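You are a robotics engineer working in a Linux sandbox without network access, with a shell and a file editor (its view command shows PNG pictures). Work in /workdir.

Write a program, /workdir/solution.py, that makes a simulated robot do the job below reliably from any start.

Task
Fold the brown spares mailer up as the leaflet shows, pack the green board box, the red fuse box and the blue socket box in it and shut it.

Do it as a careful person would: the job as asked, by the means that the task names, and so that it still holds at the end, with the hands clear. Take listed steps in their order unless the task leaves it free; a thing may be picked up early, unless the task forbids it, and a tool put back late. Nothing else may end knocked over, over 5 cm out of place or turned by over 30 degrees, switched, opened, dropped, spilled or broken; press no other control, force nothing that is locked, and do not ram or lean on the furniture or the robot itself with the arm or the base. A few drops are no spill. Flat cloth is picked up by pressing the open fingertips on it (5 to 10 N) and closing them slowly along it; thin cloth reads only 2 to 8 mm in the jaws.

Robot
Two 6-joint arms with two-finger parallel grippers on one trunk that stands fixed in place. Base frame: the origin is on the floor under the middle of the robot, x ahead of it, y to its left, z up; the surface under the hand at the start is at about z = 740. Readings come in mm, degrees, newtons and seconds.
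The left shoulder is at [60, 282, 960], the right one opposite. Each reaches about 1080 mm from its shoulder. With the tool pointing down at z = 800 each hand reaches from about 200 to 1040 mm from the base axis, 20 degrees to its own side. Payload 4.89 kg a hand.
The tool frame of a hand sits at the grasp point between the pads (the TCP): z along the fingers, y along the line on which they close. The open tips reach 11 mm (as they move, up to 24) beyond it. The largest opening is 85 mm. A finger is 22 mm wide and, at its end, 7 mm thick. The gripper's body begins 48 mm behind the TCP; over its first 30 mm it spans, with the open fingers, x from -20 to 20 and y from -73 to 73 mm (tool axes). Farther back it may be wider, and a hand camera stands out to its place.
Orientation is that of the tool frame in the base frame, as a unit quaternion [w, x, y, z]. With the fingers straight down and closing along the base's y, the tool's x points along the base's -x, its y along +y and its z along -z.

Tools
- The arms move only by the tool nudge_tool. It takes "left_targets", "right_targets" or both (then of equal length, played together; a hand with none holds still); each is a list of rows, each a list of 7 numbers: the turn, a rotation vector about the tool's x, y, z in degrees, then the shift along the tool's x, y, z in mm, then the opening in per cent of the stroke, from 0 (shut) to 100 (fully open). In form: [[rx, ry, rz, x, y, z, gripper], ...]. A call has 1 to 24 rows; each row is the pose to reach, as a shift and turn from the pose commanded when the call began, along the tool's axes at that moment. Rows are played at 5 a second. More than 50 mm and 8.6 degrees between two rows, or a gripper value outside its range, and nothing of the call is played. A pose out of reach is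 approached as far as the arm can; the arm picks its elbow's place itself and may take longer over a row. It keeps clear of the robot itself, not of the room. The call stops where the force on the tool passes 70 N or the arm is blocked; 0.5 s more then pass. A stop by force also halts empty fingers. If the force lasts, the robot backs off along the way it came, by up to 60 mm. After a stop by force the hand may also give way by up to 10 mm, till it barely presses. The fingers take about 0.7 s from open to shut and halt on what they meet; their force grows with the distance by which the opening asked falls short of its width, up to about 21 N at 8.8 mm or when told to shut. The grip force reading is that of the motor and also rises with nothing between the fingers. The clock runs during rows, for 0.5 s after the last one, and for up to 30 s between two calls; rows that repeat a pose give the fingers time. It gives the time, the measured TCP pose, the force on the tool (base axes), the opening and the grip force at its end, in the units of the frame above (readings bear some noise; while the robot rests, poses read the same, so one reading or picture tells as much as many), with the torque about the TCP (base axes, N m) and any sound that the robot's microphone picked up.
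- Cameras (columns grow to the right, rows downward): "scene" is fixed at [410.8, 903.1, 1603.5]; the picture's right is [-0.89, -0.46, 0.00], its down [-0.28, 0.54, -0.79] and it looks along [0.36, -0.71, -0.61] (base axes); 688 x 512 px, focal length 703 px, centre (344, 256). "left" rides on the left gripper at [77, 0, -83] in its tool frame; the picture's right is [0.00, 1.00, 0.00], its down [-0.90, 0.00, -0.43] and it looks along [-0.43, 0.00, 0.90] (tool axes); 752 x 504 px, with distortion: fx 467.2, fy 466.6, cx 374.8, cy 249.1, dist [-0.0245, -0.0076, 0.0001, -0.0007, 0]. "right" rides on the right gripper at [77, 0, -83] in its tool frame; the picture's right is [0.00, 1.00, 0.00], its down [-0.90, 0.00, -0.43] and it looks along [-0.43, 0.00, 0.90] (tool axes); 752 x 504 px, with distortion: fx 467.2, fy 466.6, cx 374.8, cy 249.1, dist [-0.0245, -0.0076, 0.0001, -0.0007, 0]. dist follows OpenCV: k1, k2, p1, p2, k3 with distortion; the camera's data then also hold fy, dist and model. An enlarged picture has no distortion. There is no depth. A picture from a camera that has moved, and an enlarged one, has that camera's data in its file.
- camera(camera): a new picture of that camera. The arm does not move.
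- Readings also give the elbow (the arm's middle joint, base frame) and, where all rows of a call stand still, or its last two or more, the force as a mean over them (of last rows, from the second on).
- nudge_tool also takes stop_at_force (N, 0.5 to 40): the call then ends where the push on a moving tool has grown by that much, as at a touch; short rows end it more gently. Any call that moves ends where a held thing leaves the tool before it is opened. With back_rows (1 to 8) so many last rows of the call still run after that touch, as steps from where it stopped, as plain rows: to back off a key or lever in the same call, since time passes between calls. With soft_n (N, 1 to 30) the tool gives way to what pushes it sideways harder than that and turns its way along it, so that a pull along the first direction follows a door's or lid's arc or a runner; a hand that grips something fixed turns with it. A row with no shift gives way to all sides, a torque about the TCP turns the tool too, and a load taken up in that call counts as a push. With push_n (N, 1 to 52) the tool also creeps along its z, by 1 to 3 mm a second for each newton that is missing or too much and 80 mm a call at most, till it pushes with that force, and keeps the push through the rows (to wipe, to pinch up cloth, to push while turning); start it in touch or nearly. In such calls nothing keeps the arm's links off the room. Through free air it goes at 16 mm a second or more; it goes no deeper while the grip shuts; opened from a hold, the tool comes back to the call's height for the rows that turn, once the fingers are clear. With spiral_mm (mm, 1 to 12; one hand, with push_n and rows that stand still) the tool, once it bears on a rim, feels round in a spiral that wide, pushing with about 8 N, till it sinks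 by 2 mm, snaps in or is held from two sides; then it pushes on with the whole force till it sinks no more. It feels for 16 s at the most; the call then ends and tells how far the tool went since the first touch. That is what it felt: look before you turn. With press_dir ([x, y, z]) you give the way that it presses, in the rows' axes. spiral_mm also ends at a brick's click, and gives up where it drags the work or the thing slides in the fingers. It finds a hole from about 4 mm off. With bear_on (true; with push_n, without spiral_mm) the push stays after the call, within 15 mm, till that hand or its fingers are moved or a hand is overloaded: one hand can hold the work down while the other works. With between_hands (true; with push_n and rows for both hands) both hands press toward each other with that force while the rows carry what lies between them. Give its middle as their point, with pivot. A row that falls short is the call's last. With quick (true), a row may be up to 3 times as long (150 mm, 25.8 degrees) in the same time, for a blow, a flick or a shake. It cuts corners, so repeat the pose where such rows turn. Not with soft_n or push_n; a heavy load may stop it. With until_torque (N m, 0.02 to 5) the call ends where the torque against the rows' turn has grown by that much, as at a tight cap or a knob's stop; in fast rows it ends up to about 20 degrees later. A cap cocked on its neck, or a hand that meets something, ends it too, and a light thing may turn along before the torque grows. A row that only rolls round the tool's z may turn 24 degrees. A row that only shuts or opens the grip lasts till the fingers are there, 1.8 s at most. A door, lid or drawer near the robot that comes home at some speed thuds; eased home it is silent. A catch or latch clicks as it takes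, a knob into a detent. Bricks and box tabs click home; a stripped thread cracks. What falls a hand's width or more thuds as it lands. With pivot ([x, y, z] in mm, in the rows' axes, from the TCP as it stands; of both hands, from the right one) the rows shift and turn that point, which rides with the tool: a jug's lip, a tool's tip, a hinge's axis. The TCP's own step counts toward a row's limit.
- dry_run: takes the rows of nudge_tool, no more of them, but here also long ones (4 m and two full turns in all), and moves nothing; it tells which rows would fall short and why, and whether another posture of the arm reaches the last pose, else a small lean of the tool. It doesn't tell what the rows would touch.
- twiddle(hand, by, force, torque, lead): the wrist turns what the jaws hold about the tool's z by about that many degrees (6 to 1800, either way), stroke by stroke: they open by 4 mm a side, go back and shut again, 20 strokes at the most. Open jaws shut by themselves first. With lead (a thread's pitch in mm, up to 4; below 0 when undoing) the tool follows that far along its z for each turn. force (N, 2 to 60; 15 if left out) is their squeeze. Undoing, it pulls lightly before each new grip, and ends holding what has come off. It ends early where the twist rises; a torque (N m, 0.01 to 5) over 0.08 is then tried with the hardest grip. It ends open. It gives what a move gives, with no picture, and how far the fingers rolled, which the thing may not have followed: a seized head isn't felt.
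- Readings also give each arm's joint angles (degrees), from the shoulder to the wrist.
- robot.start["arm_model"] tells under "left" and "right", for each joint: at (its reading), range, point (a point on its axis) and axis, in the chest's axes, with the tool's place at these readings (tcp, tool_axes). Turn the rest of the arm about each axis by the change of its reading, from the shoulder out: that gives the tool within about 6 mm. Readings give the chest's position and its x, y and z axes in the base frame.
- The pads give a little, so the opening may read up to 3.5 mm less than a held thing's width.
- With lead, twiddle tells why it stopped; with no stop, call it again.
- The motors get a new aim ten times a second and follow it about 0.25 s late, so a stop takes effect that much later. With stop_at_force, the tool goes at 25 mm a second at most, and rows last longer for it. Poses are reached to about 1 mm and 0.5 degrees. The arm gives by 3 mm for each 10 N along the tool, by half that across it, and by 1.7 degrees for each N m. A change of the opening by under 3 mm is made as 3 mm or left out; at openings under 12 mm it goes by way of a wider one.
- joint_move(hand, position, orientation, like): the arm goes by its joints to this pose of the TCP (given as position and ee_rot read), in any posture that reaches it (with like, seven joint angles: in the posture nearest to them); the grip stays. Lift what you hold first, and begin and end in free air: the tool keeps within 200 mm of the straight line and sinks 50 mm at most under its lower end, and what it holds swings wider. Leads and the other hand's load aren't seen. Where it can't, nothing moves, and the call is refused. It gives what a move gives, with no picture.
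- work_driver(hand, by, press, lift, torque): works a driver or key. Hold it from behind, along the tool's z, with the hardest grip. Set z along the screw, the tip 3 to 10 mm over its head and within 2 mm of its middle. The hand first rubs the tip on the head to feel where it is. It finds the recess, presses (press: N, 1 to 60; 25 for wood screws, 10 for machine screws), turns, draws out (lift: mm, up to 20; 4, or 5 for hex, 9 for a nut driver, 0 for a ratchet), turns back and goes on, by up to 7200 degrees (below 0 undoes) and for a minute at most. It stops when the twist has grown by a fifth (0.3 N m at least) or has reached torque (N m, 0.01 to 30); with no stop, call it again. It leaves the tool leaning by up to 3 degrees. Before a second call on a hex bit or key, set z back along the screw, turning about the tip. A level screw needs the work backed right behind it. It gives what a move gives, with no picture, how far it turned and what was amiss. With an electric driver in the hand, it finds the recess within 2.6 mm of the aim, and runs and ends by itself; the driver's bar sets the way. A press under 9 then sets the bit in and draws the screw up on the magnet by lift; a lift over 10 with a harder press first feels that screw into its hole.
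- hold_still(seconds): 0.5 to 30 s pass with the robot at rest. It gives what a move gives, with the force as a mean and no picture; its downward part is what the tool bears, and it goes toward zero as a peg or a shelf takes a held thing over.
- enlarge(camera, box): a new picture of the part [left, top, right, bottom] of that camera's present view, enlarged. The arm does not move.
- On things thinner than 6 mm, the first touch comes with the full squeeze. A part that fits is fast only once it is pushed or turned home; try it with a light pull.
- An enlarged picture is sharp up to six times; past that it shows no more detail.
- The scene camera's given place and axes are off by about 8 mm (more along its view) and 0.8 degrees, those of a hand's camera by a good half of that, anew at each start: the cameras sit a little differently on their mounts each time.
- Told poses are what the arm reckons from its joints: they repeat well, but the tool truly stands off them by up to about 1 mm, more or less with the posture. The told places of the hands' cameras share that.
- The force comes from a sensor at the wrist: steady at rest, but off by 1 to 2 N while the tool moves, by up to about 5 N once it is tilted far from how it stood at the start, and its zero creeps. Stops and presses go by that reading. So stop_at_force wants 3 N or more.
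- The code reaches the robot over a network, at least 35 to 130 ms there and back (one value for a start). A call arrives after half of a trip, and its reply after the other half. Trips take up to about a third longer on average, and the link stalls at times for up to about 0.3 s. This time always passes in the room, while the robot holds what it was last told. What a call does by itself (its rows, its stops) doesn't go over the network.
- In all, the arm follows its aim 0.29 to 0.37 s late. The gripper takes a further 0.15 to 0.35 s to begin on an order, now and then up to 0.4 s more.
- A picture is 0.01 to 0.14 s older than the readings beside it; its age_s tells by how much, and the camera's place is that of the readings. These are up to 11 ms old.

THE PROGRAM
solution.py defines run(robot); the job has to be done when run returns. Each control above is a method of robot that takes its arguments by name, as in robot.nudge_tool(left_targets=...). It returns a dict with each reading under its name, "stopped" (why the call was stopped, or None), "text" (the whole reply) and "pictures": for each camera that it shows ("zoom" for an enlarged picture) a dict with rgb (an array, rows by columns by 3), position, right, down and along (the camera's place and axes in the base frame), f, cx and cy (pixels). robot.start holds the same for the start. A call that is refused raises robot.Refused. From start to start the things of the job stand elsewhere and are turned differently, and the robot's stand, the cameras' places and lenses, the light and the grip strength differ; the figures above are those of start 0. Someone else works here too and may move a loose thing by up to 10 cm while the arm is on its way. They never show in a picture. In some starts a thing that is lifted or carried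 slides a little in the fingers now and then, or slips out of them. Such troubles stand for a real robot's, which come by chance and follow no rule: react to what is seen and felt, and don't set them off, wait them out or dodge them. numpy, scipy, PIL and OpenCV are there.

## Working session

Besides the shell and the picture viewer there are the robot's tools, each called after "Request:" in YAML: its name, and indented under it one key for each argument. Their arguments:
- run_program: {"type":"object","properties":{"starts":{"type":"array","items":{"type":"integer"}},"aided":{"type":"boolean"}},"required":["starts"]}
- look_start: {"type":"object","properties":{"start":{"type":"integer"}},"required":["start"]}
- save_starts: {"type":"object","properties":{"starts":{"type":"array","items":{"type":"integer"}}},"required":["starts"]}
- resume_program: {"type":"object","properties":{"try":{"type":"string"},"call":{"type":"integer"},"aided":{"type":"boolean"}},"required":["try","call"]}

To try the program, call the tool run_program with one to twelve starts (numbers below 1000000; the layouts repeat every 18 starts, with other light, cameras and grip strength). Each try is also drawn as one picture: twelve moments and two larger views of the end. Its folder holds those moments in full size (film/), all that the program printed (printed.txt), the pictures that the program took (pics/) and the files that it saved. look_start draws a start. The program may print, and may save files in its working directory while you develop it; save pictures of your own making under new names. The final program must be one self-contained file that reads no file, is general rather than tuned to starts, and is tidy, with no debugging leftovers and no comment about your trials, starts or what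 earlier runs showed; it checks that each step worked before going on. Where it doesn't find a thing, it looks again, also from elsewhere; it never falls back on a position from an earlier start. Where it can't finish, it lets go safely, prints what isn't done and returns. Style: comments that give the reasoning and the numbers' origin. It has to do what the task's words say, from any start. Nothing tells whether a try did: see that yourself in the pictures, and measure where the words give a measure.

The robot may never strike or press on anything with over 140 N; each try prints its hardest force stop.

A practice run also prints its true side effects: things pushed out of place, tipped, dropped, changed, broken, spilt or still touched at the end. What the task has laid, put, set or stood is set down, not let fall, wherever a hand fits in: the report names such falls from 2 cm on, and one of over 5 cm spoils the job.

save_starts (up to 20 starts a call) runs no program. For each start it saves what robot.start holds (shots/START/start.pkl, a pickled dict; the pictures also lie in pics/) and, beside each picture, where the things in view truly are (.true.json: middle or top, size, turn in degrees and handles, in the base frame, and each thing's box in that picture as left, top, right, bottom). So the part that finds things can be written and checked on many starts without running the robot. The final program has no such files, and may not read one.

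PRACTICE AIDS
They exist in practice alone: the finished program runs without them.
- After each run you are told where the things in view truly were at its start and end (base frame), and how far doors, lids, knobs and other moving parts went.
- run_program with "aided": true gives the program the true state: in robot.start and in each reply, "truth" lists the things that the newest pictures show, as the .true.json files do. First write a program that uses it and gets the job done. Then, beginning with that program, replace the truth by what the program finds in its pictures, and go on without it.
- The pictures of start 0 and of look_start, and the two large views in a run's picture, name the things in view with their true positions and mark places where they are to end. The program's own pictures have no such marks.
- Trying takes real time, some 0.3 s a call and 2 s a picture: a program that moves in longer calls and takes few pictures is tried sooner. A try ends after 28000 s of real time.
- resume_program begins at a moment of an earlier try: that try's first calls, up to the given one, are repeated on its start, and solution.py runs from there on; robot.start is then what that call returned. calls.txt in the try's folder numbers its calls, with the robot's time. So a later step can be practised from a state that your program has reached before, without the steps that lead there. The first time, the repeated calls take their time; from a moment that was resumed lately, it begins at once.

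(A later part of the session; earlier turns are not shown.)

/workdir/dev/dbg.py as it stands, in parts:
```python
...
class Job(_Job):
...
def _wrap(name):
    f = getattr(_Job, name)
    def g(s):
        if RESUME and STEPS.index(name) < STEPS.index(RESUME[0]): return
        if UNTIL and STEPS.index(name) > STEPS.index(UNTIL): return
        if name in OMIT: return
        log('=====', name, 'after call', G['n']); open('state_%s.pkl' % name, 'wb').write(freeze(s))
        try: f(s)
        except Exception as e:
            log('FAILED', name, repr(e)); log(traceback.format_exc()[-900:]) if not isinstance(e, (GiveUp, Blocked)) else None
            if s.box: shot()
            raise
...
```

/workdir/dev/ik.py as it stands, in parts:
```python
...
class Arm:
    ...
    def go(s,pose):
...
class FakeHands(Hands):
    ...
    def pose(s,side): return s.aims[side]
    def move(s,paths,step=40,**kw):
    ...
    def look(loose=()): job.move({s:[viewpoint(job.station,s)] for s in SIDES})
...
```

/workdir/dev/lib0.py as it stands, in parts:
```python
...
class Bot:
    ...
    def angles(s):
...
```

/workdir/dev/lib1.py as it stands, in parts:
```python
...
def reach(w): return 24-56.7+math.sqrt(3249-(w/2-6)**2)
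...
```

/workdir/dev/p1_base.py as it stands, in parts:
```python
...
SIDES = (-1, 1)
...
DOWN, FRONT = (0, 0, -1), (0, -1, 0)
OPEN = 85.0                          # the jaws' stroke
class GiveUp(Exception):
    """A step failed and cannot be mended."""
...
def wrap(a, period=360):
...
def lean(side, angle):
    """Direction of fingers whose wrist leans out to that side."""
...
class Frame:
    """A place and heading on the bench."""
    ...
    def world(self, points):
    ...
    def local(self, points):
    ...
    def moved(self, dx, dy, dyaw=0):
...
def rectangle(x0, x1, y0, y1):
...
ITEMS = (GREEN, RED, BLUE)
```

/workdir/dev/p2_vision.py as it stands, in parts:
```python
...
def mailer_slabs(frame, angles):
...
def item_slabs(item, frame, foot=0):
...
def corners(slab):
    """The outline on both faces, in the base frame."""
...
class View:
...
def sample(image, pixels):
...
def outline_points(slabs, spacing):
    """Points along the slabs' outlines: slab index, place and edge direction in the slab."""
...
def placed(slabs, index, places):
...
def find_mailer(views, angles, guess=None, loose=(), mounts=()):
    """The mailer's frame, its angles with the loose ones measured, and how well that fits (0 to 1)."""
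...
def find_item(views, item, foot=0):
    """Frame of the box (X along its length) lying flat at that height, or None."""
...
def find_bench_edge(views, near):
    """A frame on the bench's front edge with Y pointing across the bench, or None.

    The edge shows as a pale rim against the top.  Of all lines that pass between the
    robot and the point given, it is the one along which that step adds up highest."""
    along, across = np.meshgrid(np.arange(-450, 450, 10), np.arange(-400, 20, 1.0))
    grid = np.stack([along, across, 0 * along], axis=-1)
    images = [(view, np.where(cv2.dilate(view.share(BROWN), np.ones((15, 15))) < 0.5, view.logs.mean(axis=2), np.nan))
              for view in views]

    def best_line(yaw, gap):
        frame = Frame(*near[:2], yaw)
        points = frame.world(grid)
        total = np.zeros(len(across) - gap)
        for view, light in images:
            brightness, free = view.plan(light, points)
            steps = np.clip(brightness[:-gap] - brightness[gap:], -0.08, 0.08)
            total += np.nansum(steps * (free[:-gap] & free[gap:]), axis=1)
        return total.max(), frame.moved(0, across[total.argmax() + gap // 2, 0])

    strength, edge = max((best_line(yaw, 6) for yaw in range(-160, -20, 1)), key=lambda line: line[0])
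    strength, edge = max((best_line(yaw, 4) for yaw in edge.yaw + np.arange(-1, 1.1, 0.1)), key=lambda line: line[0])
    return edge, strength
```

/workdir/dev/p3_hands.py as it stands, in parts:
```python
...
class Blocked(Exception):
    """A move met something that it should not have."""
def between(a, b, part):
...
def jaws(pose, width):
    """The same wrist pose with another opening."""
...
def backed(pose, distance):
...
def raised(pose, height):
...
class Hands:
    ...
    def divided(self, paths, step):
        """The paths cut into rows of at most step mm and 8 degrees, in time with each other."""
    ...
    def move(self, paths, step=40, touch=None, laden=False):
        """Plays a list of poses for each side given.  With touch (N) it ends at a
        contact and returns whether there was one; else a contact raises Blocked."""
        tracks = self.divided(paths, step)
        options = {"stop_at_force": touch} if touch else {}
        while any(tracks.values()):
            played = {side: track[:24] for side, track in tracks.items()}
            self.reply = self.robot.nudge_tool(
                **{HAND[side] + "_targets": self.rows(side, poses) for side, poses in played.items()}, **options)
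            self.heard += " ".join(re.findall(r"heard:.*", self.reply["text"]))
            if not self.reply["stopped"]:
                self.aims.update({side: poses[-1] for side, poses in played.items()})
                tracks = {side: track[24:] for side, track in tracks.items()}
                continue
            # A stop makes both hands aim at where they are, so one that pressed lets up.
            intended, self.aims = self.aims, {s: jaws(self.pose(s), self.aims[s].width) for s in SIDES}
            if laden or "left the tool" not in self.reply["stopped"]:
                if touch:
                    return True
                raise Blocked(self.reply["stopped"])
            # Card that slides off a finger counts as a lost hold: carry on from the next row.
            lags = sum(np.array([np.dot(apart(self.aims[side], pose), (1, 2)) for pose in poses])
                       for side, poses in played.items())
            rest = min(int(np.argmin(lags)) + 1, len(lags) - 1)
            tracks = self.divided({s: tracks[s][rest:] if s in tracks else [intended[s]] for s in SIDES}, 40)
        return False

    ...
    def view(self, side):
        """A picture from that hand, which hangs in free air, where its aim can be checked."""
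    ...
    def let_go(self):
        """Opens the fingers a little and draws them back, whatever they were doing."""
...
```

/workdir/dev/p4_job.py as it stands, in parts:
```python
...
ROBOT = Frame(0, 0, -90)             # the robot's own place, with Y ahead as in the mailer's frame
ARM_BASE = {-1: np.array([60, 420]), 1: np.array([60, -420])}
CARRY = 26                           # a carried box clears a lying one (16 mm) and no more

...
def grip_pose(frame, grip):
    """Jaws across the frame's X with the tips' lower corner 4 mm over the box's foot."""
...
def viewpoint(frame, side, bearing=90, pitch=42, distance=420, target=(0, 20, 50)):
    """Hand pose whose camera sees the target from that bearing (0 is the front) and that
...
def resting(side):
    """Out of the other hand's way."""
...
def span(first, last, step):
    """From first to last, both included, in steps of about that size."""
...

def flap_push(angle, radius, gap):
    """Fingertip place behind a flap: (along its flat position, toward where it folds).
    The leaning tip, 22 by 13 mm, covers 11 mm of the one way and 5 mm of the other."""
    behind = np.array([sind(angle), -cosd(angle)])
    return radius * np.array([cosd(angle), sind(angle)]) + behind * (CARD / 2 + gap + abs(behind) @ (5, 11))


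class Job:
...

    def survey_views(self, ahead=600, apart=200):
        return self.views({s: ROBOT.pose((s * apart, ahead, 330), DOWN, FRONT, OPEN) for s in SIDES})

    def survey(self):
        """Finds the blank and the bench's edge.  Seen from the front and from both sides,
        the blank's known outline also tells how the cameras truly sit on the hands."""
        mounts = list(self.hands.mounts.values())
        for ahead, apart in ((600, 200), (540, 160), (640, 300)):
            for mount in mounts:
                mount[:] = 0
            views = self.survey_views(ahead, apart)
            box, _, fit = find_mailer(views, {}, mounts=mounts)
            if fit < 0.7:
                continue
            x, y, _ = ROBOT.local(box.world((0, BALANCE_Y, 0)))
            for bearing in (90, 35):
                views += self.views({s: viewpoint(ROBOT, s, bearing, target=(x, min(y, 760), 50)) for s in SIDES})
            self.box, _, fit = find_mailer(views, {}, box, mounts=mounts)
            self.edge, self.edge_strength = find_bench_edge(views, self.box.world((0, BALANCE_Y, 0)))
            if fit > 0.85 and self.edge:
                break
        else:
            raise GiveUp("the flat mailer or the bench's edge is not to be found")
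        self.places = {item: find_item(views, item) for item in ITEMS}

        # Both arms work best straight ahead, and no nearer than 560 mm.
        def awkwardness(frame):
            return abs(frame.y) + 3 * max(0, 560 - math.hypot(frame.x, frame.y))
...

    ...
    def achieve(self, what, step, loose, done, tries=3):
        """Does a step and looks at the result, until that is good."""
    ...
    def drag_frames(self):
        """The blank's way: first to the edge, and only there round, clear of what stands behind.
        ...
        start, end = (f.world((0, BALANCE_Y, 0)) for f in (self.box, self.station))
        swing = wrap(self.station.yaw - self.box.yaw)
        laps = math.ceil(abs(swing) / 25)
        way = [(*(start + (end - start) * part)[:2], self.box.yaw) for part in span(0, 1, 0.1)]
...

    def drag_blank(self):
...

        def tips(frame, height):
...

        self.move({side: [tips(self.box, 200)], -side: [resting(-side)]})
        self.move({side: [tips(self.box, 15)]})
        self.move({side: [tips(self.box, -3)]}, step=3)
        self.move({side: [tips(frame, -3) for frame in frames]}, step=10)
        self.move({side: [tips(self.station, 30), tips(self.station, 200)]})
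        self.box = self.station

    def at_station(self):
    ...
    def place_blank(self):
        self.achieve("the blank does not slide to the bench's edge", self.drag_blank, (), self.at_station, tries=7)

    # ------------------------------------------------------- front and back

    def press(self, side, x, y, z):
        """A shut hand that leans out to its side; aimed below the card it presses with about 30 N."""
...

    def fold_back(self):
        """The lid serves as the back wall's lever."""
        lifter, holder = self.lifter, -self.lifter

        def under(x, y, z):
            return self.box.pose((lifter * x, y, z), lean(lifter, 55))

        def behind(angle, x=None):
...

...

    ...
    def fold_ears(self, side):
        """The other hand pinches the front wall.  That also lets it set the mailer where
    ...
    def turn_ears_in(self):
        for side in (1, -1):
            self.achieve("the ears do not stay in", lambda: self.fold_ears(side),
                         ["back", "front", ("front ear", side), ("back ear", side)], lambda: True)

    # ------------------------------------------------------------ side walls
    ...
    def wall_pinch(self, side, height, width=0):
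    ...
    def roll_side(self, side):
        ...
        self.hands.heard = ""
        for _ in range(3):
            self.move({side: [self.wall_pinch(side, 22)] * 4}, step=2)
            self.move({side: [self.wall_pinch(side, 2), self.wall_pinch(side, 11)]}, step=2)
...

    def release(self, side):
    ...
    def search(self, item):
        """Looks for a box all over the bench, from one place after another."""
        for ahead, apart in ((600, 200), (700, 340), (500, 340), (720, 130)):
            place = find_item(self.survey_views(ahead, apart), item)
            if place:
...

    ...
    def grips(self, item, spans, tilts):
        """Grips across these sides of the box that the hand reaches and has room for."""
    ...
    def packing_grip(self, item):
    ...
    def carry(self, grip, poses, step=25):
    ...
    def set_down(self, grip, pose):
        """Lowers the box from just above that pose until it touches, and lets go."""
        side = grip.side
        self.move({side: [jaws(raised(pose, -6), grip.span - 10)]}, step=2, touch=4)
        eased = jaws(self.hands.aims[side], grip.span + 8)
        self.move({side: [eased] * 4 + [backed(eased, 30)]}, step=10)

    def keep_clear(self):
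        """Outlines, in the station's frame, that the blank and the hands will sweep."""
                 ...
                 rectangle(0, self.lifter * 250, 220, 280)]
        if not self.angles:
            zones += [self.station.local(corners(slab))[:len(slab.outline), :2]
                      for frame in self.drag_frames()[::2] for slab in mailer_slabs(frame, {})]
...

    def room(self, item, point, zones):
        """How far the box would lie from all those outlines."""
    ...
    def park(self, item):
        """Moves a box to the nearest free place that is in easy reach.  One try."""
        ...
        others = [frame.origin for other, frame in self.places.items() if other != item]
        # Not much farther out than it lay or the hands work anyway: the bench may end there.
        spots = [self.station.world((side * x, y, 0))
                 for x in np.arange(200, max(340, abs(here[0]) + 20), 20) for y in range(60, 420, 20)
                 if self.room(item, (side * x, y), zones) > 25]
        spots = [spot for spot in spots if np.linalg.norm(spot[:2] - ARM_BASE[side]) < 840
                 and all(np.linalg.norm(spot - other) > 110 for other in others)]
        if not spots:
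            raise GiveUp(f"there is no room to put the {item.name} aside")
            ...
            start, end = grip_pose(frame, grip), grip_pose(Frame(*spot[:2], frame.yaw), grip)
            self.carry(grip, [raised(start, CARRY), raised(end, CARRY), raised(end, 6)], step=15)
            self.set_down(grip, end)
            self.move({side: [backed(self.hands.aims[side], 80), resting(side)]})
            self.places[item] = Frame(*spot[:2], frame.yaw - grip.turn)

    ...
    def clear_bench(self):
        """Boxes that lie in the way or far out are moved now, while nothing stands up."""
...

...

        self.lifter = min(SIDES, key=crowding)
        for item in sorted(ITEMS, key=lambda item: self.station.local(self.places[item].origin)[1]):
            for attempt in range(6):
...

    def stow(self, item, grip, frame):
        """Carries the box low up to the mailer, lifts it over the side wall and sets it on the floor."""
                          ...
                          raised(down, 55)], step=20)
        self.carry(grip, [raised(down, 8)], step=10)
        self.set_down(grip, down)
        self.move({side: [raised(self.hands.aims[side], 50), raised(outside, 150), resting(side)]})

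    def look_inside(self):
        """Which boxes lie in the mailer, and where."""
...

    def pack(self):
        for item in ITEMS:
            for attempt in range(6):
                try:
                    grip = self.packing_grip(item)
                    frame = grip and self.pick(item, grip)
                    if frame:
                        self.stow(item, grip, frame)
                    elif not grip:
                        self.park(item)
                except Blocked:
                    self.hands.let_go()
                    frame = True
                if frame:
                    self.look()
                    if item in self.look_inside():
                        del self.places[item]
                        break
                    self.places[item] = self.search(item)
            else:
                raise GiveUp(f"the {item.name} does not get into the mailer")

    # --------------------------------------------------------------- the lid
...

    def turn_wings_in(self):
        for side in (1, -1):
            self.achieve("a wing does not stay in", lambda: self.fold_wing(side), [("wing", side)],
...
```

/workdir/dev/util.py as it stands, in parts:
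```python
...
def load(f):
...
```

View /tmp/s.png

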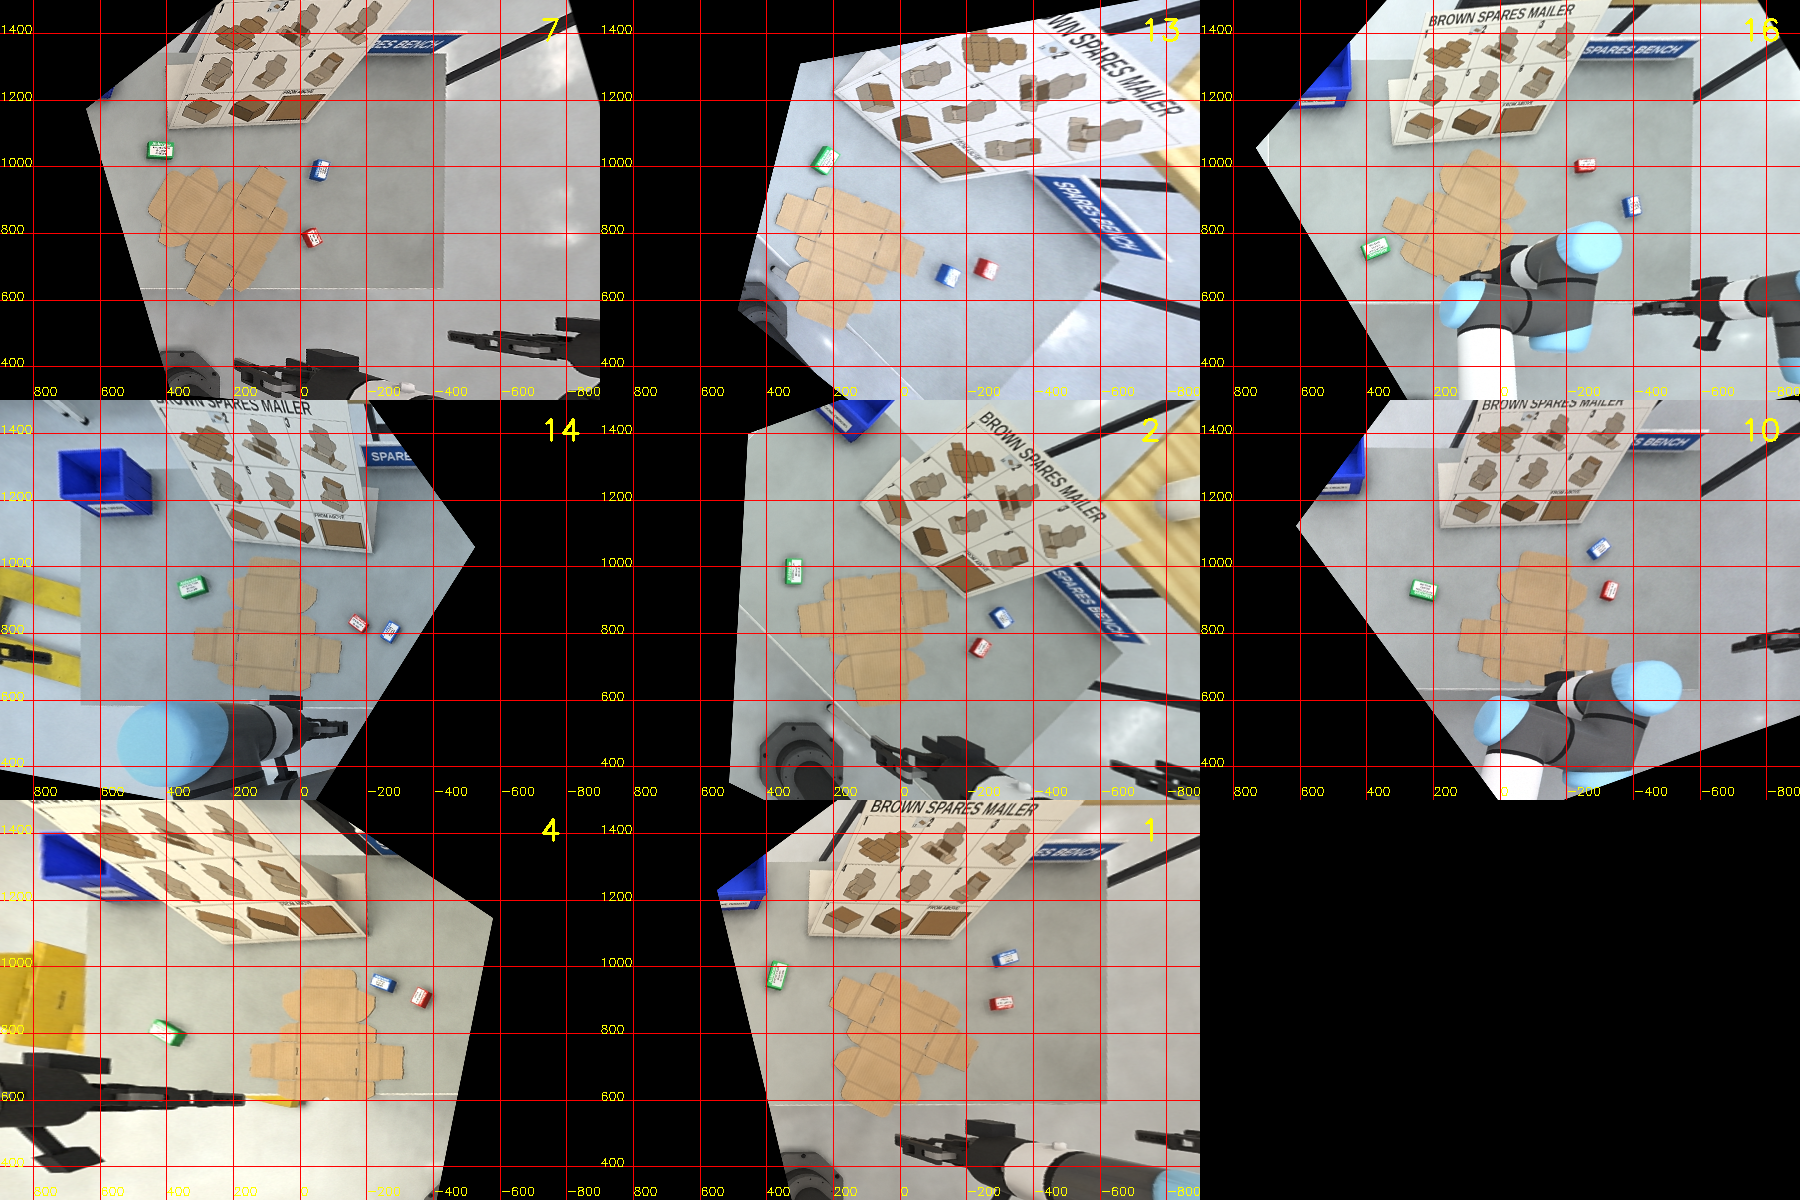

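```bash
cd /workdir; grep -E "FLAP|SEE|STOP|=====" runs/034_start17/log.txt | sed -E 's/ w0\b//g; s/  +/ /g' | cut -c1-170; grep -E "FLAP" runs/034_start1/log.txt | tr '\n' ';'
```

```text
===== survey after call 0
SEE fit 0.98 at 726 54 -91.8 err [ 0.4 -2.7] -0.2 mounts [-2.4 -0.4 -6.9 0.1 0.3 0.1] [ 2.4 0.4 5.7 -0.1 -0. 0.1] | t2.0
SEE fit 0.98 at 723 54 -91.9 err [-0.2 -0.1] -0.1 mounts [-2.8 -2.3 -7.7 0.1 0.2 0.3] [ 3.3 -2. 3.9 -0.1 -0.2 0. ] | t0.3
===== clear_bench after call 9
 21 set_down:1022 |r 267 157 9 F0 -1 1 w33 | M -0 -0 1 y-0.1 t0| R(266 153 8 y-80 t0) STOP stopped in row 5 (right hand): the force on the tool changed by as muc
 38 set_down:1022 |r 368 101 10 F0 -2 2 w35 | M -0 -0 1 y-0.1 t0| B(368 97 8 y-83 t0) STOP stopped in row 6 (right hand): the force on the tool changed by as muc
===== place_blank after call 41
SEE fit 0.97 at 658 12 -89.5 err [-0.2 -0.6] 0.5 | t0.1
SEE fit 0.98 at 649 3 -89.9 err [-0.3 -0.5] -0.1 | t0.1
===== raise_walls after call 57
SEE fit 0.97 at 648 1 -91.7 err [-0.1 -1.3] -0.3 back=82 | t0.1
SEE fit 0.96 at 651 1 -92.3 err [-0.2 -1.8] 0.3 back=81 front=78 | t0.1
===== turn_ears_in after call 85
SEE fit 0.97 at 645 2 -90.4 err [-0. -0.9] 0.4 back=73 front=79 | t0.1
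FLAP right front ear 88 88.9 True
FLAP right back ear 80 80.9 True
SEE fit 0.97 at 645 2 -90.3 err [-0.4 -0. ] 0.3 back=70 front=80 | t0.1
FLAP left front ear 90 90.3 True
FLAP left back ear 82 81.7 True
===== lock_sides after call 115
SEE fit 0.93 at 706 1 -90.5 err [-0.6 -1.7] 0.5 | t0.1
===== pack after call 152
164 set_down:1022 |l -37 1 14 F0 0 1 w44 | M -1 -1 1 y0.5 t0| G(-36 0 15 y89 t14) STOP stopped in row 6 (left hand): the force on the tool changed by as much
SEE fit 0.92 at 706 2 -90.6 err [-0.4 -0.8] 0.6 | t0.3
185 set_down:1022 |r 35 -25 12 F0 0 1 w48 | M -0 -1 1 y0.6 t0| R(33 -24 17 y0 t14) STOP stopped in row 7 (right hand): the force on the tool changed by as muc
SEE fit 0.94 at 705 2 -90.5 err [-0.4 -0.5] 0.5 | t0.1
206 set_down:1022 |r 35 23 15 F0 0 2 w53 | M -0 -0 1 y0.5 t0| B(34 20 17 y0 t14) STOP stopped in row 7 (right hand): the force on the tool changed by as muc
SEE fit 0.95 at 706 2 -90.5 err [-0.4 -0.7] 0.5 | t0.1
===== turn_wings_in after call 215
SEE fit 0.93 at 707 1 -90.9 err [-0.6 -0.8] -0.1 | t0.4
FLAP right lid wing 96 97.1 True
SEE fit 0.94 at 707 3 -90.9 err [-0.4 -0.5] -0.1 | t0.1
FLAP left lid wing 96 98.2 True
===== shut after call 237
263 shut_lid:1221 |l -99 1 143 F0 0 -1 w70|r 20 -45 156 F0 1 -1 w75 | M 3 1 1 y0.9 t0| STOP stopped in row 3 (left hand): the held thing left the tool; the comman
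SEE fit 0.96 at 707 -0 -90.6 err [-0.2 0.8] 0.6 lid=81 | t0.2
FLAP lid 92 90.3 False
FLAP right front ear 88 89.7 True;FLAP right back ear 82 80.6 True;FLAP left front ear 90 87.9 True;FLAP left back ear 84 83.7 True;FLAP right lid wing 94 96.8 True;FLAP left lid wing 96 96.2 True;FLAP lid 92 90.8 False;
```

```bash
cd /workdir; sed -n '/===== lock_sides/,/===== pack/p' runs/034_start17/log.txt | sed -E 's/  +/ /g' | cut -c1-190
```

```text
===== lock_sides after call 115
116 hold_ears:890 |r 91 -20 66 F-1 -3 1 w41 | M -0 -0 1 y0.3 t0|
117 hold_ears:891 |r 92 10 25 F0 -2 1 w3 | M -0 -0 2 y0.3 t0|rbe=88
118 hold_ears:892 |r 90 9 15 F-1 -7 14 w3 | M -0 2 2 y0.3 t0|bw=81 fw=87
119 roll_side:916 |l -271 -47 60 F0 1 0 w0|r 91 2 15 F-1 -6 12 w3 | M -0 -4 2 y0.3 t0|
120 roll_side:917 |l -211 -46 -37 F-1 0 -1 w0|r 91 2 14 F-2 -6 11 w3 | M -0 -4 2 y0.3 t0|
121 roll_side:918 |l -101 -8 101 F-1 0 -1 w0|r 91 3 14 F-1 -4 11 w3 | M 1 -2 2 y-0.7 t0|lbe=88 liw=6 low=83 lwt=7
122 roll_side:923 |l -90 -8 70 F0 1 3 w55|r 91 3 14 F-1 -3 10 w3 | M 1 -3 1 y0.3 t0|liw=12 low=88 lwt=72
123 roll_side:925 |l -88 -8 58 F0 0 6 w48|r 91 3 14 F-1 -3 10 w3 | M 1 -3 1 y0.3 t0|lbe=91 liw=23 low=86 lwt=84
124 roll_side:925 |l -84 -8 46 F0 1 3 w43|r 91 3 14 F-1 -3 10 w3 | M 1 -3 1 y0.3 t0|liw=41 low=88 lwt=86
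125 roll_side:925 |l -80 -8 31 F1 1 2 w36|r 92 3 13 F-1 -4 10 w3 | M 1 -3 1 y0.3 t0|liw=56
126 roll_side:925 |l -80 -8 17 F1 1 2 w33|r 92 3 13 F-1 -4 10 w3 | M 1 -3 1 y0.3 t0|bw=83 liw=68
127 roll_side:925 |l -83 -7 16 F2 0 0 w26|r 91 3 13 F-1 -4 11 w3 | M 1 -2 2 y-0.7 t0|liw=76
128 roll_side:925 |l -89 -8 19 F0 0 0 w14|r 92 3 13 F-2 -1 8 w3 | M 1 -2 2 y0.3 t0|liw=106 lwt=72
129 roll_side:929 |l -89 -8 21 F2 1 -2 w9|r 91 3 13 F-1 -3 8 w3 | M 1 -2 3 y0.3 t1|fw=89 lwt=75
130 roll_side:930 |l -90 -7 18 F-1 -4 17 w9|r 91 3 13 F-2 -2 8 w3 | M 1 -2 1 y0.3 t0|liw=102 lwt=78
131 roll_side:933 |l -90 -8 18 F0 0 0 w17|r 91 3 12 F-1 -2 9 w3 | M 1 -3 2 y0.3 t0|
132 roll_side:929 |l -90 -8 21 F1 0 0 w10|r 91 3 12 F0 -3 7 w3 | M 1 -3 3 y0.3 t1|
133 roll_side:930 |l -90 -8 19 F-2 -6 19 w9|r 91 3 12 F-2 -2 7 w3 | M 1 -2 1 y0.3 t0| heard: click, click
134 release:940 |l -90 -7 19 F-2 -4 19 w9|r 91 -56 91 F0 -2 1 w35 | M 1 -2 2 y0.3 t0|bw=87 rbe=81
135 roll_side:916 |l -90 -7 19 F0 -3 19 w9|r 270 -48 60 F-1 -1 -2 w0 | M 1 -2 2 y0.3 t0|
136 roll_side:917 |l -90 -7 19 F0 -1 18 w9|r 211 -49 -38 F0 -1 -2 w0 | M 1 -2 2 y0.3 t0|
137 roll_side:918 |l -90 -6 19 F0 0 17 w10|r 101 -9 99 F1 0 -2 w0 | M 1 -1 2 y0.3 t0|liw=100 lwt=80 rbe=89 riw=6 row=84 rwt=6
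138 roll_side:923 |l -90 -6 19 F0 0 17 w9|r 90 -9 68 F0 0 2 w55 | M 1 -2 1 y0.3 t0|riw=12 row=88 rwt=75
139 roll_side:925 |l -90 -6 19 F0 1 15 w9|r 88 -9 56 F0 0 4 w49 | M 1 -2 2 y0.3 t0|riw=16 row=85 rwt=93
140 roll_side:925 |l -90 -6 19 F0 1 15 w9|r 85 -9 43 F0 0 2 w43 | M 1 -2 2 y0.3 t0|riw=31 row=89 rwt=98
141 roll_side:925 |l -90 -6 19 F0 -1 19 w9|r 81 -8 29 F-1 0 3 w36 | M 1 -2 2 y0.3 t0|riw=45
142 roll_side:925 |l -90 -6 19 F0 1 16 w9|r 80 -10 15 F-1 0 2 w33 | M 1 -2 2 y0.3 t0|riw=56
143 roll_side:925 |l -89 -6 18 F0 -1 17 w9|r 83 -10 14 F-5 0 0 w26 | M 1 -2 2 y0.3 t0|riw=63
144 roll_side:925 |l -88 -6 19 F3 0 16 w9|r 88 -9 16 F-3 0 0 w19 | M 2 -2 2 y0.3 t0|riw=91 rwt=79
145 roll_side:929 |l -89 -7 18 F0 0 16 w9|r 91 -9 19 F2 1 -2 w9 | M 2 -2 3 y0.3 t1|riw=108 rwt=72
146 roll_side:930 |l -89 -7 18 F0 0 16 w9|r 91 -9 14 F3 0 10 w9 | M 2 -1 1 y0.3 t0|riw=100 rwt=80 heard: click, click
147 release:940 |l -90 -8 112 F0 0 0 w35|r 91 -9 14 F3 0 10 w9 | M 1 -1 2 y0.3 t0|
148 lock_sides:950 |r 90 -10 13 F0 -3 8 w9 | M -1 -3 2 y0.3 t0|bw=89
149 release:940 |r 90 -9 111 F0 0 0 w36 | M -1 -3 1 y0.3 t0|
150 look:697 |l -176 -39 303 F0 0 0 w85|r 174 -40 302 F0 0 -1 w85 | M -1 -3 1 y0.3 t0|
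SEE fit 0.93 at 706 1 -90.5 err [-0.6 -1.7] 0.5 | t0.1
===== pack after call 152
```

```bash
cd /workdir; python3 - <<'E'
def sub(f,pairs):
    s=open(f).read()
    for a,b in pairs:
        assert s.count(a)==1,(s.count(a),a)
        s=s.replace(a,b)
    open(f,'w').write(s)

sub('dev/p2_vision.py',[
('''    strength, edge = max((best_line(yaw, 6) for yaw in range(-160, -20, 1)), key=lambda line: line[0])
    strength, edge = max((best_line(yaw, 4) for yaw in edge.yaw + np.arange(-1, 1.1, 0.1)), key=lambda line: line[0])
    return edge, strength''','''    def strongest(yaws, gap):
        return max((best_line(yaw, gap) for yaw in yaws), key=lambda line: line[0])

    _, rough = strongest(range(-160, -20), 6)
    strength, edge = strongest(rough.yaw + np.linspace(-1, 1, 21), 4)
    # A clear step adds 0.08 for each 10 mm of line in each view.
    return edge if strength > 0.08 * 50 else None'''),
])
sub('dev/p3_hands.py',[
('''            if not self.reply["stopped"]:
''','''            if "out of reach" in self.reply["text"]:
                raise Blocked("a pose is out of reach")
            if not self.reply["stopped"]:
'''),
])
sub('dev/p4_job.py',[
('''    def survey_views(self, ahead=600, apart=200):
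        return self.views({s: ROBOT.pose((s * apart, ahead, 330), DOWN, FRONT, OPEN) for s in SIDES})
''','''    def survey_views(self, ahead=600, aside=200):
        return self.views({s: ROBOT.pose((s * aside, ahead, 330), DOWN, FRONT, OPEN) for s in SIDES})
'''),
('''        for ahead, apart in ((600, 200), (540, 160), (640, 300)):
            for mount in mounts:
                mount[:] = 0
            views = self.survey_views(ahead, apart)
''','''        for ahead, aside in ((600, 200), (540, 160), (640, 300)):
            for mount in mounts:
                mount[:] = 0
            views = self.survey_views(ahead, aside)
'''),
('self.edge, self.edge_strength = find','self.edge = find'),
('''        for ahead, apart in ((600, 200), (700, 340), (500, 340), (720, 130)):
            place = find_item(self.survey_views(ahead, apart), item)''','''        for ahead, aside in ((600, 200), (700, 340), (500, 340), (720, 130)):
            place = find_item(self.survey_views(ahead, aside), item)'''),
('''        self.move({side: [tips(self.box, 200)], -side: [resting(-side)]})
        self.move({side: [tips(self.box, 15)]})
        self.move({side: [tips(self.box, -3)]}, step=3)
        self.move({side: [tips(frame, -3) for frame in frames]}, step=10)
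        self.move({side: [tips(self.station, 30), tips(self.station, 200)]})
        self.box = self.station
''','''        watch = viewpoint(ROBOT, -side, 60, distance=520, target=ROBOT.local(middle))
        self.move({side: [tips(self.box, 200)], -side: [resting(-side)]})
        self.move({side: [tips(self.box, 25)], -side: [watch]})
        self.move({side: [tips(self.box, 0)]}, step=3, touch=5)
        # Had someone moved the blank meanwhile, this way could lead it off the bench.
        pinned, _, fit = find_mailer([self.hands.view(-side)], {}, self.box)
        self.move({-side: [resting(-side)]})
        if fit > 0.5 and np.linalg.norm(pinned.origin - self.box.origin) < 15:
            self.move({side: [tips(self.box, -3)]}, step=3)
            self.move({side: [tips(frame, -3) for frame in frames]}, step=10)
            self.box = self.station
        self.move({side: [tips(self.box, 30), tips(self.box, 200)]})
'''),
('''self.at_station, tries=7)
''','''self.at_station, tries=7)
        views = self.survey_views()
        self.places = {item: find_item(views, item) for item in ITEMS}
        self.clear_bench()
'''),
('''    def fold_back(self):
        """The lid serves as the back wall's lever."""
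        lifter, holder = self.lifter, -self.lifter

        def under(x, y, z):
            return self.box.pose((lifter * x, y, z), lean(lifter, 55))
''','''    def fold_back(self):
        """The lid serves as the back wall's lever."""
        lifter, holder = self.lifter, -self.lifter

        def under(x, y, z):
            return lid_finger(self.box, lifter, x, y, z)
'''),
('''def flap_push(''','''def lid_finger(frame, side, x, y, z):
    """A shut hand that leans far out to its side, to get under the lid."""
    return frame.pose((side * x, y, z), lean(side, 55))


def flap_push('''),
('''lambda: self.fold_ears(side),
                         ["back", "front", ("front ear", side), ("back ear", side)], lambda: True)
''','''lambda: self.fold_ears(side), ["back", "front", *ears],
                         lambda: all(self.angles[ear] > 70 for ear in ears))
'''),
('''            self.achieve("the ears do not''','''            ears = [("front ear", side), ("back ear", side)]
            self.achieve("the ears do not'''),
('''        for _ in range(3):
            self.move({side: [self.wall_pinch(side, 22)]''','''        for _ in range(5):
            self.move({side: [self.wall_pinch(side, 22)]'''),
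# set-down
('''        """Lowers the box from just above that pose until it touches, and lets go."""
        side = grip.side
        self.move({side: [jaws(raised(pose, -6), grip.span - 10)]}, step=2, touch=4)
        eased''','''        """Lowers the box toward that pose until it touches, and lets go."""
        side = grip.side
        if not self.move({side: [jaws(raised(pose, -7), grip.span - 10)]}, step=3, touch=4, laden=True):
            return False
        eased'''),
('''        self.move({side: [eased] * 4 + [backed(eased, 30)]}, step=10)
''','''        self.move({side: [eased] * 4 + [backed(eased, 30)]}, step=10)
        return True
'''),
('''        if not self.angles:
            zones +=''','''        if not self.angles and not self.at_station():
            zones +='''),
('''        # Not much farther out than it lay or the hands work anyway: the bench may end there.
        spots = [self.station.world((side * x, y, 0))
                 for x in np.arange(200, max(340, abs(here[0]) + 20), 20) for y in range(60, 420, 20)
                 if self.room(item, (side * x, y), zones) > 25]
        spots = [spot for spot in spots if np.linalg.norm(spot[:2] - ARM_BASE[side]) < 840
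                 and all(np.linalg.norm(spot - other) > 110 for other in others)]
''','''        # Not much farther out than it lay or the hands work anyway: the bench may end there.
        spots = [self.station.world((side * x, y, 0))
                 for x in np.arange(200, max(380, abs(here[0])) + 10, 10) for y in range(60, 400, 10)
                 if self.room(item, (side * x, y), zones) > 25]
        spots = [spot for spot in spots if np.linalg.norm(spot[:2] - ARM_BASE[side]) < 840
                 and all(np.linalg.norm(spot - other) > 95 for other in others)]
'''),
('''            self.carry(grip, [raised(start, CARRY), raised(end, CARRY), raised(end, 6)], step=15)
            self.set_down(grip, end)
''','''            self.carry(grip, [raised(start, CARRY), raised(end, CARRY)], step=15)
            if not self.set_down(grip, end):
                self.carry(grip, [raised(end, CARRY), raised(start, CARRY)], step=15)
                self.set_down(grip, start)
                raise GiveUp(f"there is no bench where the {item.name} was to go")
'''),
('''        self.lifter = min(SIDES, key=crowding)
''','''        lifters = [s for s in SIDES if self.hands.reaches(s, [lid_finger(self.station, s, 130, 255, z) for z in (130, 10)])]
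        self.lifter = min(lifters or SIDES, key=crowding)
'''),
('''        self.carry(grip, [raised(down, 8)], step=10)
        self.set_down(grip, down)
''','''        self.carry(grip, [raised(down, 24)], step=10)
        if not self.set_down(grip, down):
            raise Blocked(f"the {item.name} does not touch down")
'''),
('''    def pack(self):
        for item in ITEMS:
            for attempt in range(6):
                try:
                    grip = self.packing_grip(item)
                    frame = grip and self.pick(item, grip)
                    if frame:
                        self.stow(item, grip, frame)
                    elif not grip:
                        self.park(item)
                except Blocked:
                    self.hands.let_go()
                    frame = True
                if frame:
                    self.look()
                    if item in self.look_inside():
                        del self.places[item]
                        break
                    self.places[item] = self.search(item)
            else:
                raise GiveUp(f"the {item.name} does not get into the mailer")
''','''    def try_packing(self, item):
        """One go at a box; True if it then lies in the mailer."""
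        grip = self.packing_grip(item)
        try:
            if grip is None:
                self.park(item)
                return False
            frame = self.pick(item, grip)
            if frame is None:
                return False
            self.stow(item, grip, frame)
        except Blocked:
            self.hands.let_go()
        self.look()
        if item in self.look_inside():
            return True
        self.places[item] = self.search(item)
        return False

    def pack(self):
        for item in ITEMS:
            if not any(self.try_packing(item) for _ in range(8)):
                raise GiveUp(f"the {item.name} does not get into the mailer")
            del self.places[item]
'''),
('''    def turn_wings_in(self):
''','''    def face_robot(self):
        """Wings and lid take all the reach of both arms, so on a bench that stands askew the
        mailer is slid back by its side wall, far enough to turn it square to the robot."""
        start = self.box
        end = Frame(*start.moved(0, 65).origin[:2], ROBOT.yaw)
        side = 1 if start.yaw < end.yaw else -1

        def pinch(frame, width=0):
            return frame.pose((side * 89.6, -8, 40), DOWN, FRONT, width)

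        self.move({side: [backed(pinch(start, 35), 90), backed(pinch(start, 35), 35)]})
        self.move({side: [pinch(start, 35)] + [pinch(start)] * 4}, step=10)
        self.move({side: [between(pinch(start), pinch(end), 0)] + [
            pinch(Frame(*(start.origin + (end.origin - start.origin) * min(2 * part, 1))[:2],
                        start.yaw + (end.yaw - start.yaw) * part)) for part in span(0, 1, 0.05)]}, step=5)
        self.release(side)
        self.box = self.station = end

    def turn_wings_in(self):
        def square():
            return abs(wrap(self.box.yaw - ROBOT.yaw)) < 15

        if not square():
            self.achieve("the mailer does not turn to face the robot", self.face_robot, (), square)
'''),
])
sub('dev/p4_job.py',[('[between(pinch(start), pinch(end), 0)] + [\n','[\n')])
sub('dev/p3_hands.py',[
('''            if laden or "left the tool" not in self.reply["stopped"]:
                if touch:
                    return True
                raise Blocked(self.reply["stopped"])
''','''            lost = "left the tool" in self.reply["stopped"]
            if touch and not lost:
                return True
            if laden or not lost:
                raise Blocked(self.reply["stopped"])
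'''),
])
E
cat > /tmp/t.py <<'E'
exec(open('/workdir/dev/ik.py').read())
import json
def truth(i):
    T={}
    for c in ('left','right','scene'):
        t=json.load(open(f'/workdir/shots/{i}/pics/000_{c}.true.json'))
        for x in (t['things'] if isinstance(t,dict) else t): T[x['name']]=x
    return T
EDGE={0:585,1:585,3:580,4:625,5:580,6:580,7:633,8:632,9:580,10:632,11:632,12:580,14:580,15:580,16:590,17:632}
def reaches(s,side,poses):
    a=s.arms[side]; q=a.q.copy(); ok=True
    for p in s.divided({side:poses},60)[side]:
        e,_,_=a.go(p); ok=ok and (e<1.5)
        if not ok: break
    a.q=q; return ok
FakeHands.reaches=reaches
for i in range(18):
    T=truth(i); job=Job.__new__(Job); job.hands=h=FakeHands(); job.move=h.move; job.angles={}; job.lifter=-1
    m=T['brown spares mailer']; job.box=Frame(*m['centre'][:2],m['yaw'])
    job.edge=Frame(643,241,-135) if i in (2,13) else Frame(EDGE[i],0,-90)
    job.station=min((job.edge.moved(x,15) for x in range(-600,600,10)),key=lambda f:abs(f.y)+3*max(0,560-math.hypot(f.x,f.y)))
    job.places={it:Frame(*T[it.name]['centre'][:2],T[it.name]['yaw']) for it in ITEMS}
    out=[]
    def pick(item,grip):
        out.append('%s t%d from %s'%(item.name[0],grip.tilt,job.station.local(job.places[item].origin)[:2])); return job.places[item].moved(0,0,grip.turn)
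    def sd(grip,end): out.append('to %s;'%job.station.local(end.tcp)[:2]); return True
    job.pick=pick; job.set_down=sd; job.survey_views=None
    h.move({s:[resting(s)] for s in SIDES})
    try: job.clear_bench()
    except GiveUp as e: out.append(str(e))
    print(i,'lifter',job.lifter,*out)
E
python3 /tmp/t.py
```

```text
0 lifter -1
1 lifter -1
2 lifter 1
3 lifter -1
4 lifter -1
5 lifter -1 r t0 from [249. 169.] to [270. 170.]; b t20 from [225. 425.] to [268. 286.];
6 lifter -1 r t0 from [162. 193.] to [310. 150.];
7 lifter -1 r t0 from [ 29. 138.] to [270. 230.]; b t30 from [ 50. 340.] to [368. 244.]; there is no room to put the green board box aside
8 lifter -1 r t20 from [ 91. 342.] to [223. 218.]; b t20 from [252. 371.] to [319. 236.];
9 lifter -1 g t0 from [-263.  332.] to [-320.  290.];
10 lifter 1 b t30 from [281. 399.] to [383. 196.];
11 lifter -1 r t0 from [185. 228.] to [270. 230.]; g t20 from [-338.  381.] to [-350.  248.];
12 lifter -1 b t0 from [124. 292.] to [210. 270.]; r t20 from [190. 390.] to [312. 286.];
13 lifter 1 there is no room to put the green board box aside
14 lifter -1 r t0 from [148. 234.] to [300. 290.];
15 lifter -1 r t20 from [184. 346.] to [219. 277.];
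16 lifter -1 r t20 from [223. 374.] to [220. 266.];
17 lifter -1 r t20 from [ 73. 340.] to [211. 216.]; b t30 from [139. 391.] to [311. 234.];
```

```bash
cd /workdir; python3 - <<'E'
import re
s=open('dev/p4_job.py').read()
a=s.index('    def keep_clear(self):'); b=s.index('    def stow(self')
s=s[:a]+'''    def free_room(self):
        """A function that tells how far a box would lie from all that is going to be swept:
        by the blank on its way, by the hands at the side walls and by the one under the lid."""
        zones = [rectangle(-280, 280, -120, 100), rectangle(-215, 215, 100, 160), rectangle(-150, 150, 100, 285),
                 rectangle(0, self.lifter * 250, 220, 280)]
        if not self.angles:
            zones += [self.station.local(corners(slab))[:len(slab.outline), :2]
                      for frame in self.drag_frames() for slab in mailer_slabs(frame, {})]
        half = 900
        free = np.ones((2 * half, 2 * half), np.uint8)
        for zone in zones:
            cv2.fillPoly(free, [np.round(np.add(zone, half)).astype(np.int32)], 0)
        distances = cv2.distanceTransform(free, cv2.DIST_L2, 5)

        def room(item, frame):
            slabs = item_slabs(item, frame)
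            points = self.station.local(placed(slabs, *outline_points(slabs, 10)[:2]))
            return sample(distances, points[None, :, :2] + half).min()
        return room

    def park(self, item):
        """Moves a box to the nearest free place that is in easy reach.  One try."""
        grip = next(self.grips(item, item.size[:2], (0, 20, 30, 40)), None)
        if grip is None:
            raise GiveUp(f"the {item.name} is out of reach")
        side, place, room = grip.side, self.places[item], self.free_room()
        others = [frame.origin for other, frame in self.places.items() if other != item]
        # Not much farther out than it lay or the hands work anyway: the bench may end there.
        farthest = max(380, abs(self.station.local(place.origin)[0]))
        spots = sorted((self.station.world((side * x, y, 0)) for x in span(200, farthest, 10) for y in span(60, 390, 10)),
                       key=lambda spot: np.linalg.norm(spot - place.origin))
        spot = next((spot for spot in spots if np.linalg.norm(spot[:2] - ARM_BASE[side]) < EASY_REACH
                     and all(np.linalg.norm(spot - other) > 95 for other in others)
                     and room(item, Frame(*spot[:2], place.yaw)) > 30), None)
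        if spot is None:
            raise GiveUp(f"there is no room to put the {item.name} aside")
        frame = self.pick(item, grip)
        if frame:
            start, end = grip_pose(frame, grip), grip_pose(Frame(*spot[:2], frame.yaw), grip)
            self.carry(grip, [raised(start, CARRY), raised(end, CARRY)], step=15)
            if not self.set_down(grip, end):
                self.carry(grip, [raised(end, CARRY), raised(start, CARRY)], step=15)
                self.set_down(grip, start)
                raise GiveUp(f"there is no bench where the {item.name} was to go")
            self.move({side: [backed(self.hands.aims[side], 80), resting(side)]})
            self.places[item] = Frame(*spot[:2], frame.yaw - grip.turn)

    def clear_bench(self, fetch=False):
        """Puts aside boxes that lie in the way and, with fetch, brings in those that lie far out."""
        self.places = {item: place or self.search(item) for item, place in self.places.items()}

        def in_the_way(item):
            return self.free_room()(item, self.places[item]) < 12

        def crowding(side):
            self.lifter = side
            return sum(map(in_the_way, ITEMS))

        lifters = [side for side in SIDES
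                   if self.hands.reaches(side, [lid_finger(self.station, side, 130, 255, z) for z in (130, 10)])]
        self.lifter = min(lifters or SIDES, key=crowding)
        for item in sorted(ITEMS, key=lambda item: self.station.local(self.places[item].origin)[1]):
            for _ in range(6):
                if not in_the_way(item) and (not fetch or self.packing_grip(item)):
                    break
                try:
                    self.park(item)
                except Blocked:
                    self.hands.let_go()
                    self.places[item] = self.search(item)
            else:
                raise GiveUp(f"the {item.name} cannot be put aside")

'''+s[b:]
s=s.replace('''        self.clear_bench()
''','''        self.clear_bench(fetch=True)
''')
s=s.replace('''CARRY = 26 ''','''EASY_REACH = 840                     # from there; a hand pointing down gets to about 900 mm
CARRY = 26 ''')
open('dev/p4_job.py','w').write(s)
t=open('/tmp/t.py').read()
t=t.replace("    try: job.clear_bench()\n","    try: job.clear_bench(); out.append('| %d |'%job.lifter); job.box=job.station; job.clear_bench(True)\n")
open('dev/mockpark.py','w').write(t)
E
time python3 dev/mockpark.py
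```

```text
0 lifter -1 | -1 |
1 lifter -1 | -1 |
2 lifter 1 | 1 |
3 lifter -1 | -1 |
4 lifter -1 | -1 |
5 lifter -1 r t0 from [249. 169.] to [270. 170.]; | -1 | b t20 from [225. 425.] to [268. 286.];
6 lifter -1 r t0 from [162. 193.] to [310. 150.]; | -1 |
7 lifter -1 r t0 from [ 29. 138.] to [270. 220.]; b t30 from [ 50. 340.] to [368. 244.]; | -1 | g t20 from [-430.  399.] to [-430.  248.];
8 lifter -1 | -1 | r t20 from [ 91. 342.] to [213. 218.]; b t20 from [252. 371.] to [309. 236.];
9 lifter -1 | -1 |
10 lifter 1 | 1 | b t30 from [281. 399.] to [283. 176.];
11 lifter -1 r t0 from [185. 228.] to [260. 230.]; | -1 | g t20 from [-338.  381.] to [-350.  248.];
12 lifter -1 b t0 from [124. 292.] to [210. 270.]; | -1 | r t20 from [190. 390.] to [312. 286.];
13 lifter 1 b t0 from [ 67. 293.] to [230. 350.]; | 1 | g t30 from [-425.  280.] to [-336.  134.];
14 lifter -1 r t0 from [148. 234.] to [300. 290.]; | -1 |
15 lifter -1 | -1 | r t20 from [184. 346.] to [219. 277.];
16 lifter -1 | -1 | r t20 from [223. 374.] to [220. 266.];
17 lifter -1 r t20 from [ 73. 340.] to [201. 216.]; | -1 | b t30 from [139. 391.] to [301. 234.];<string>:145: RuntimeWarning: invalid value encountered in scalar divide
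<string>:465: RuntimeWarning: invalid value encountered in cast

real	0m17.362s
user	0m16.196s
sys	0m0.114s
```

```bash
cd /workdir; sed -i 's|laps = math.ceil(abs(swing) / 25)|laps = 1 + int(abs(swing) / 25)|' dev/p4_job.py
python3 - <<'E'
s=open('/workdir/dev/dbg.py').read()
s=s.replace("def g(s):\n","def g(s, **kw):\n        if kw: return f(s, **kw)\n")
open('/workdir/dev/dbg.py','w').write(s)
E
dev/mk.sh
```

```text
(no output)
```

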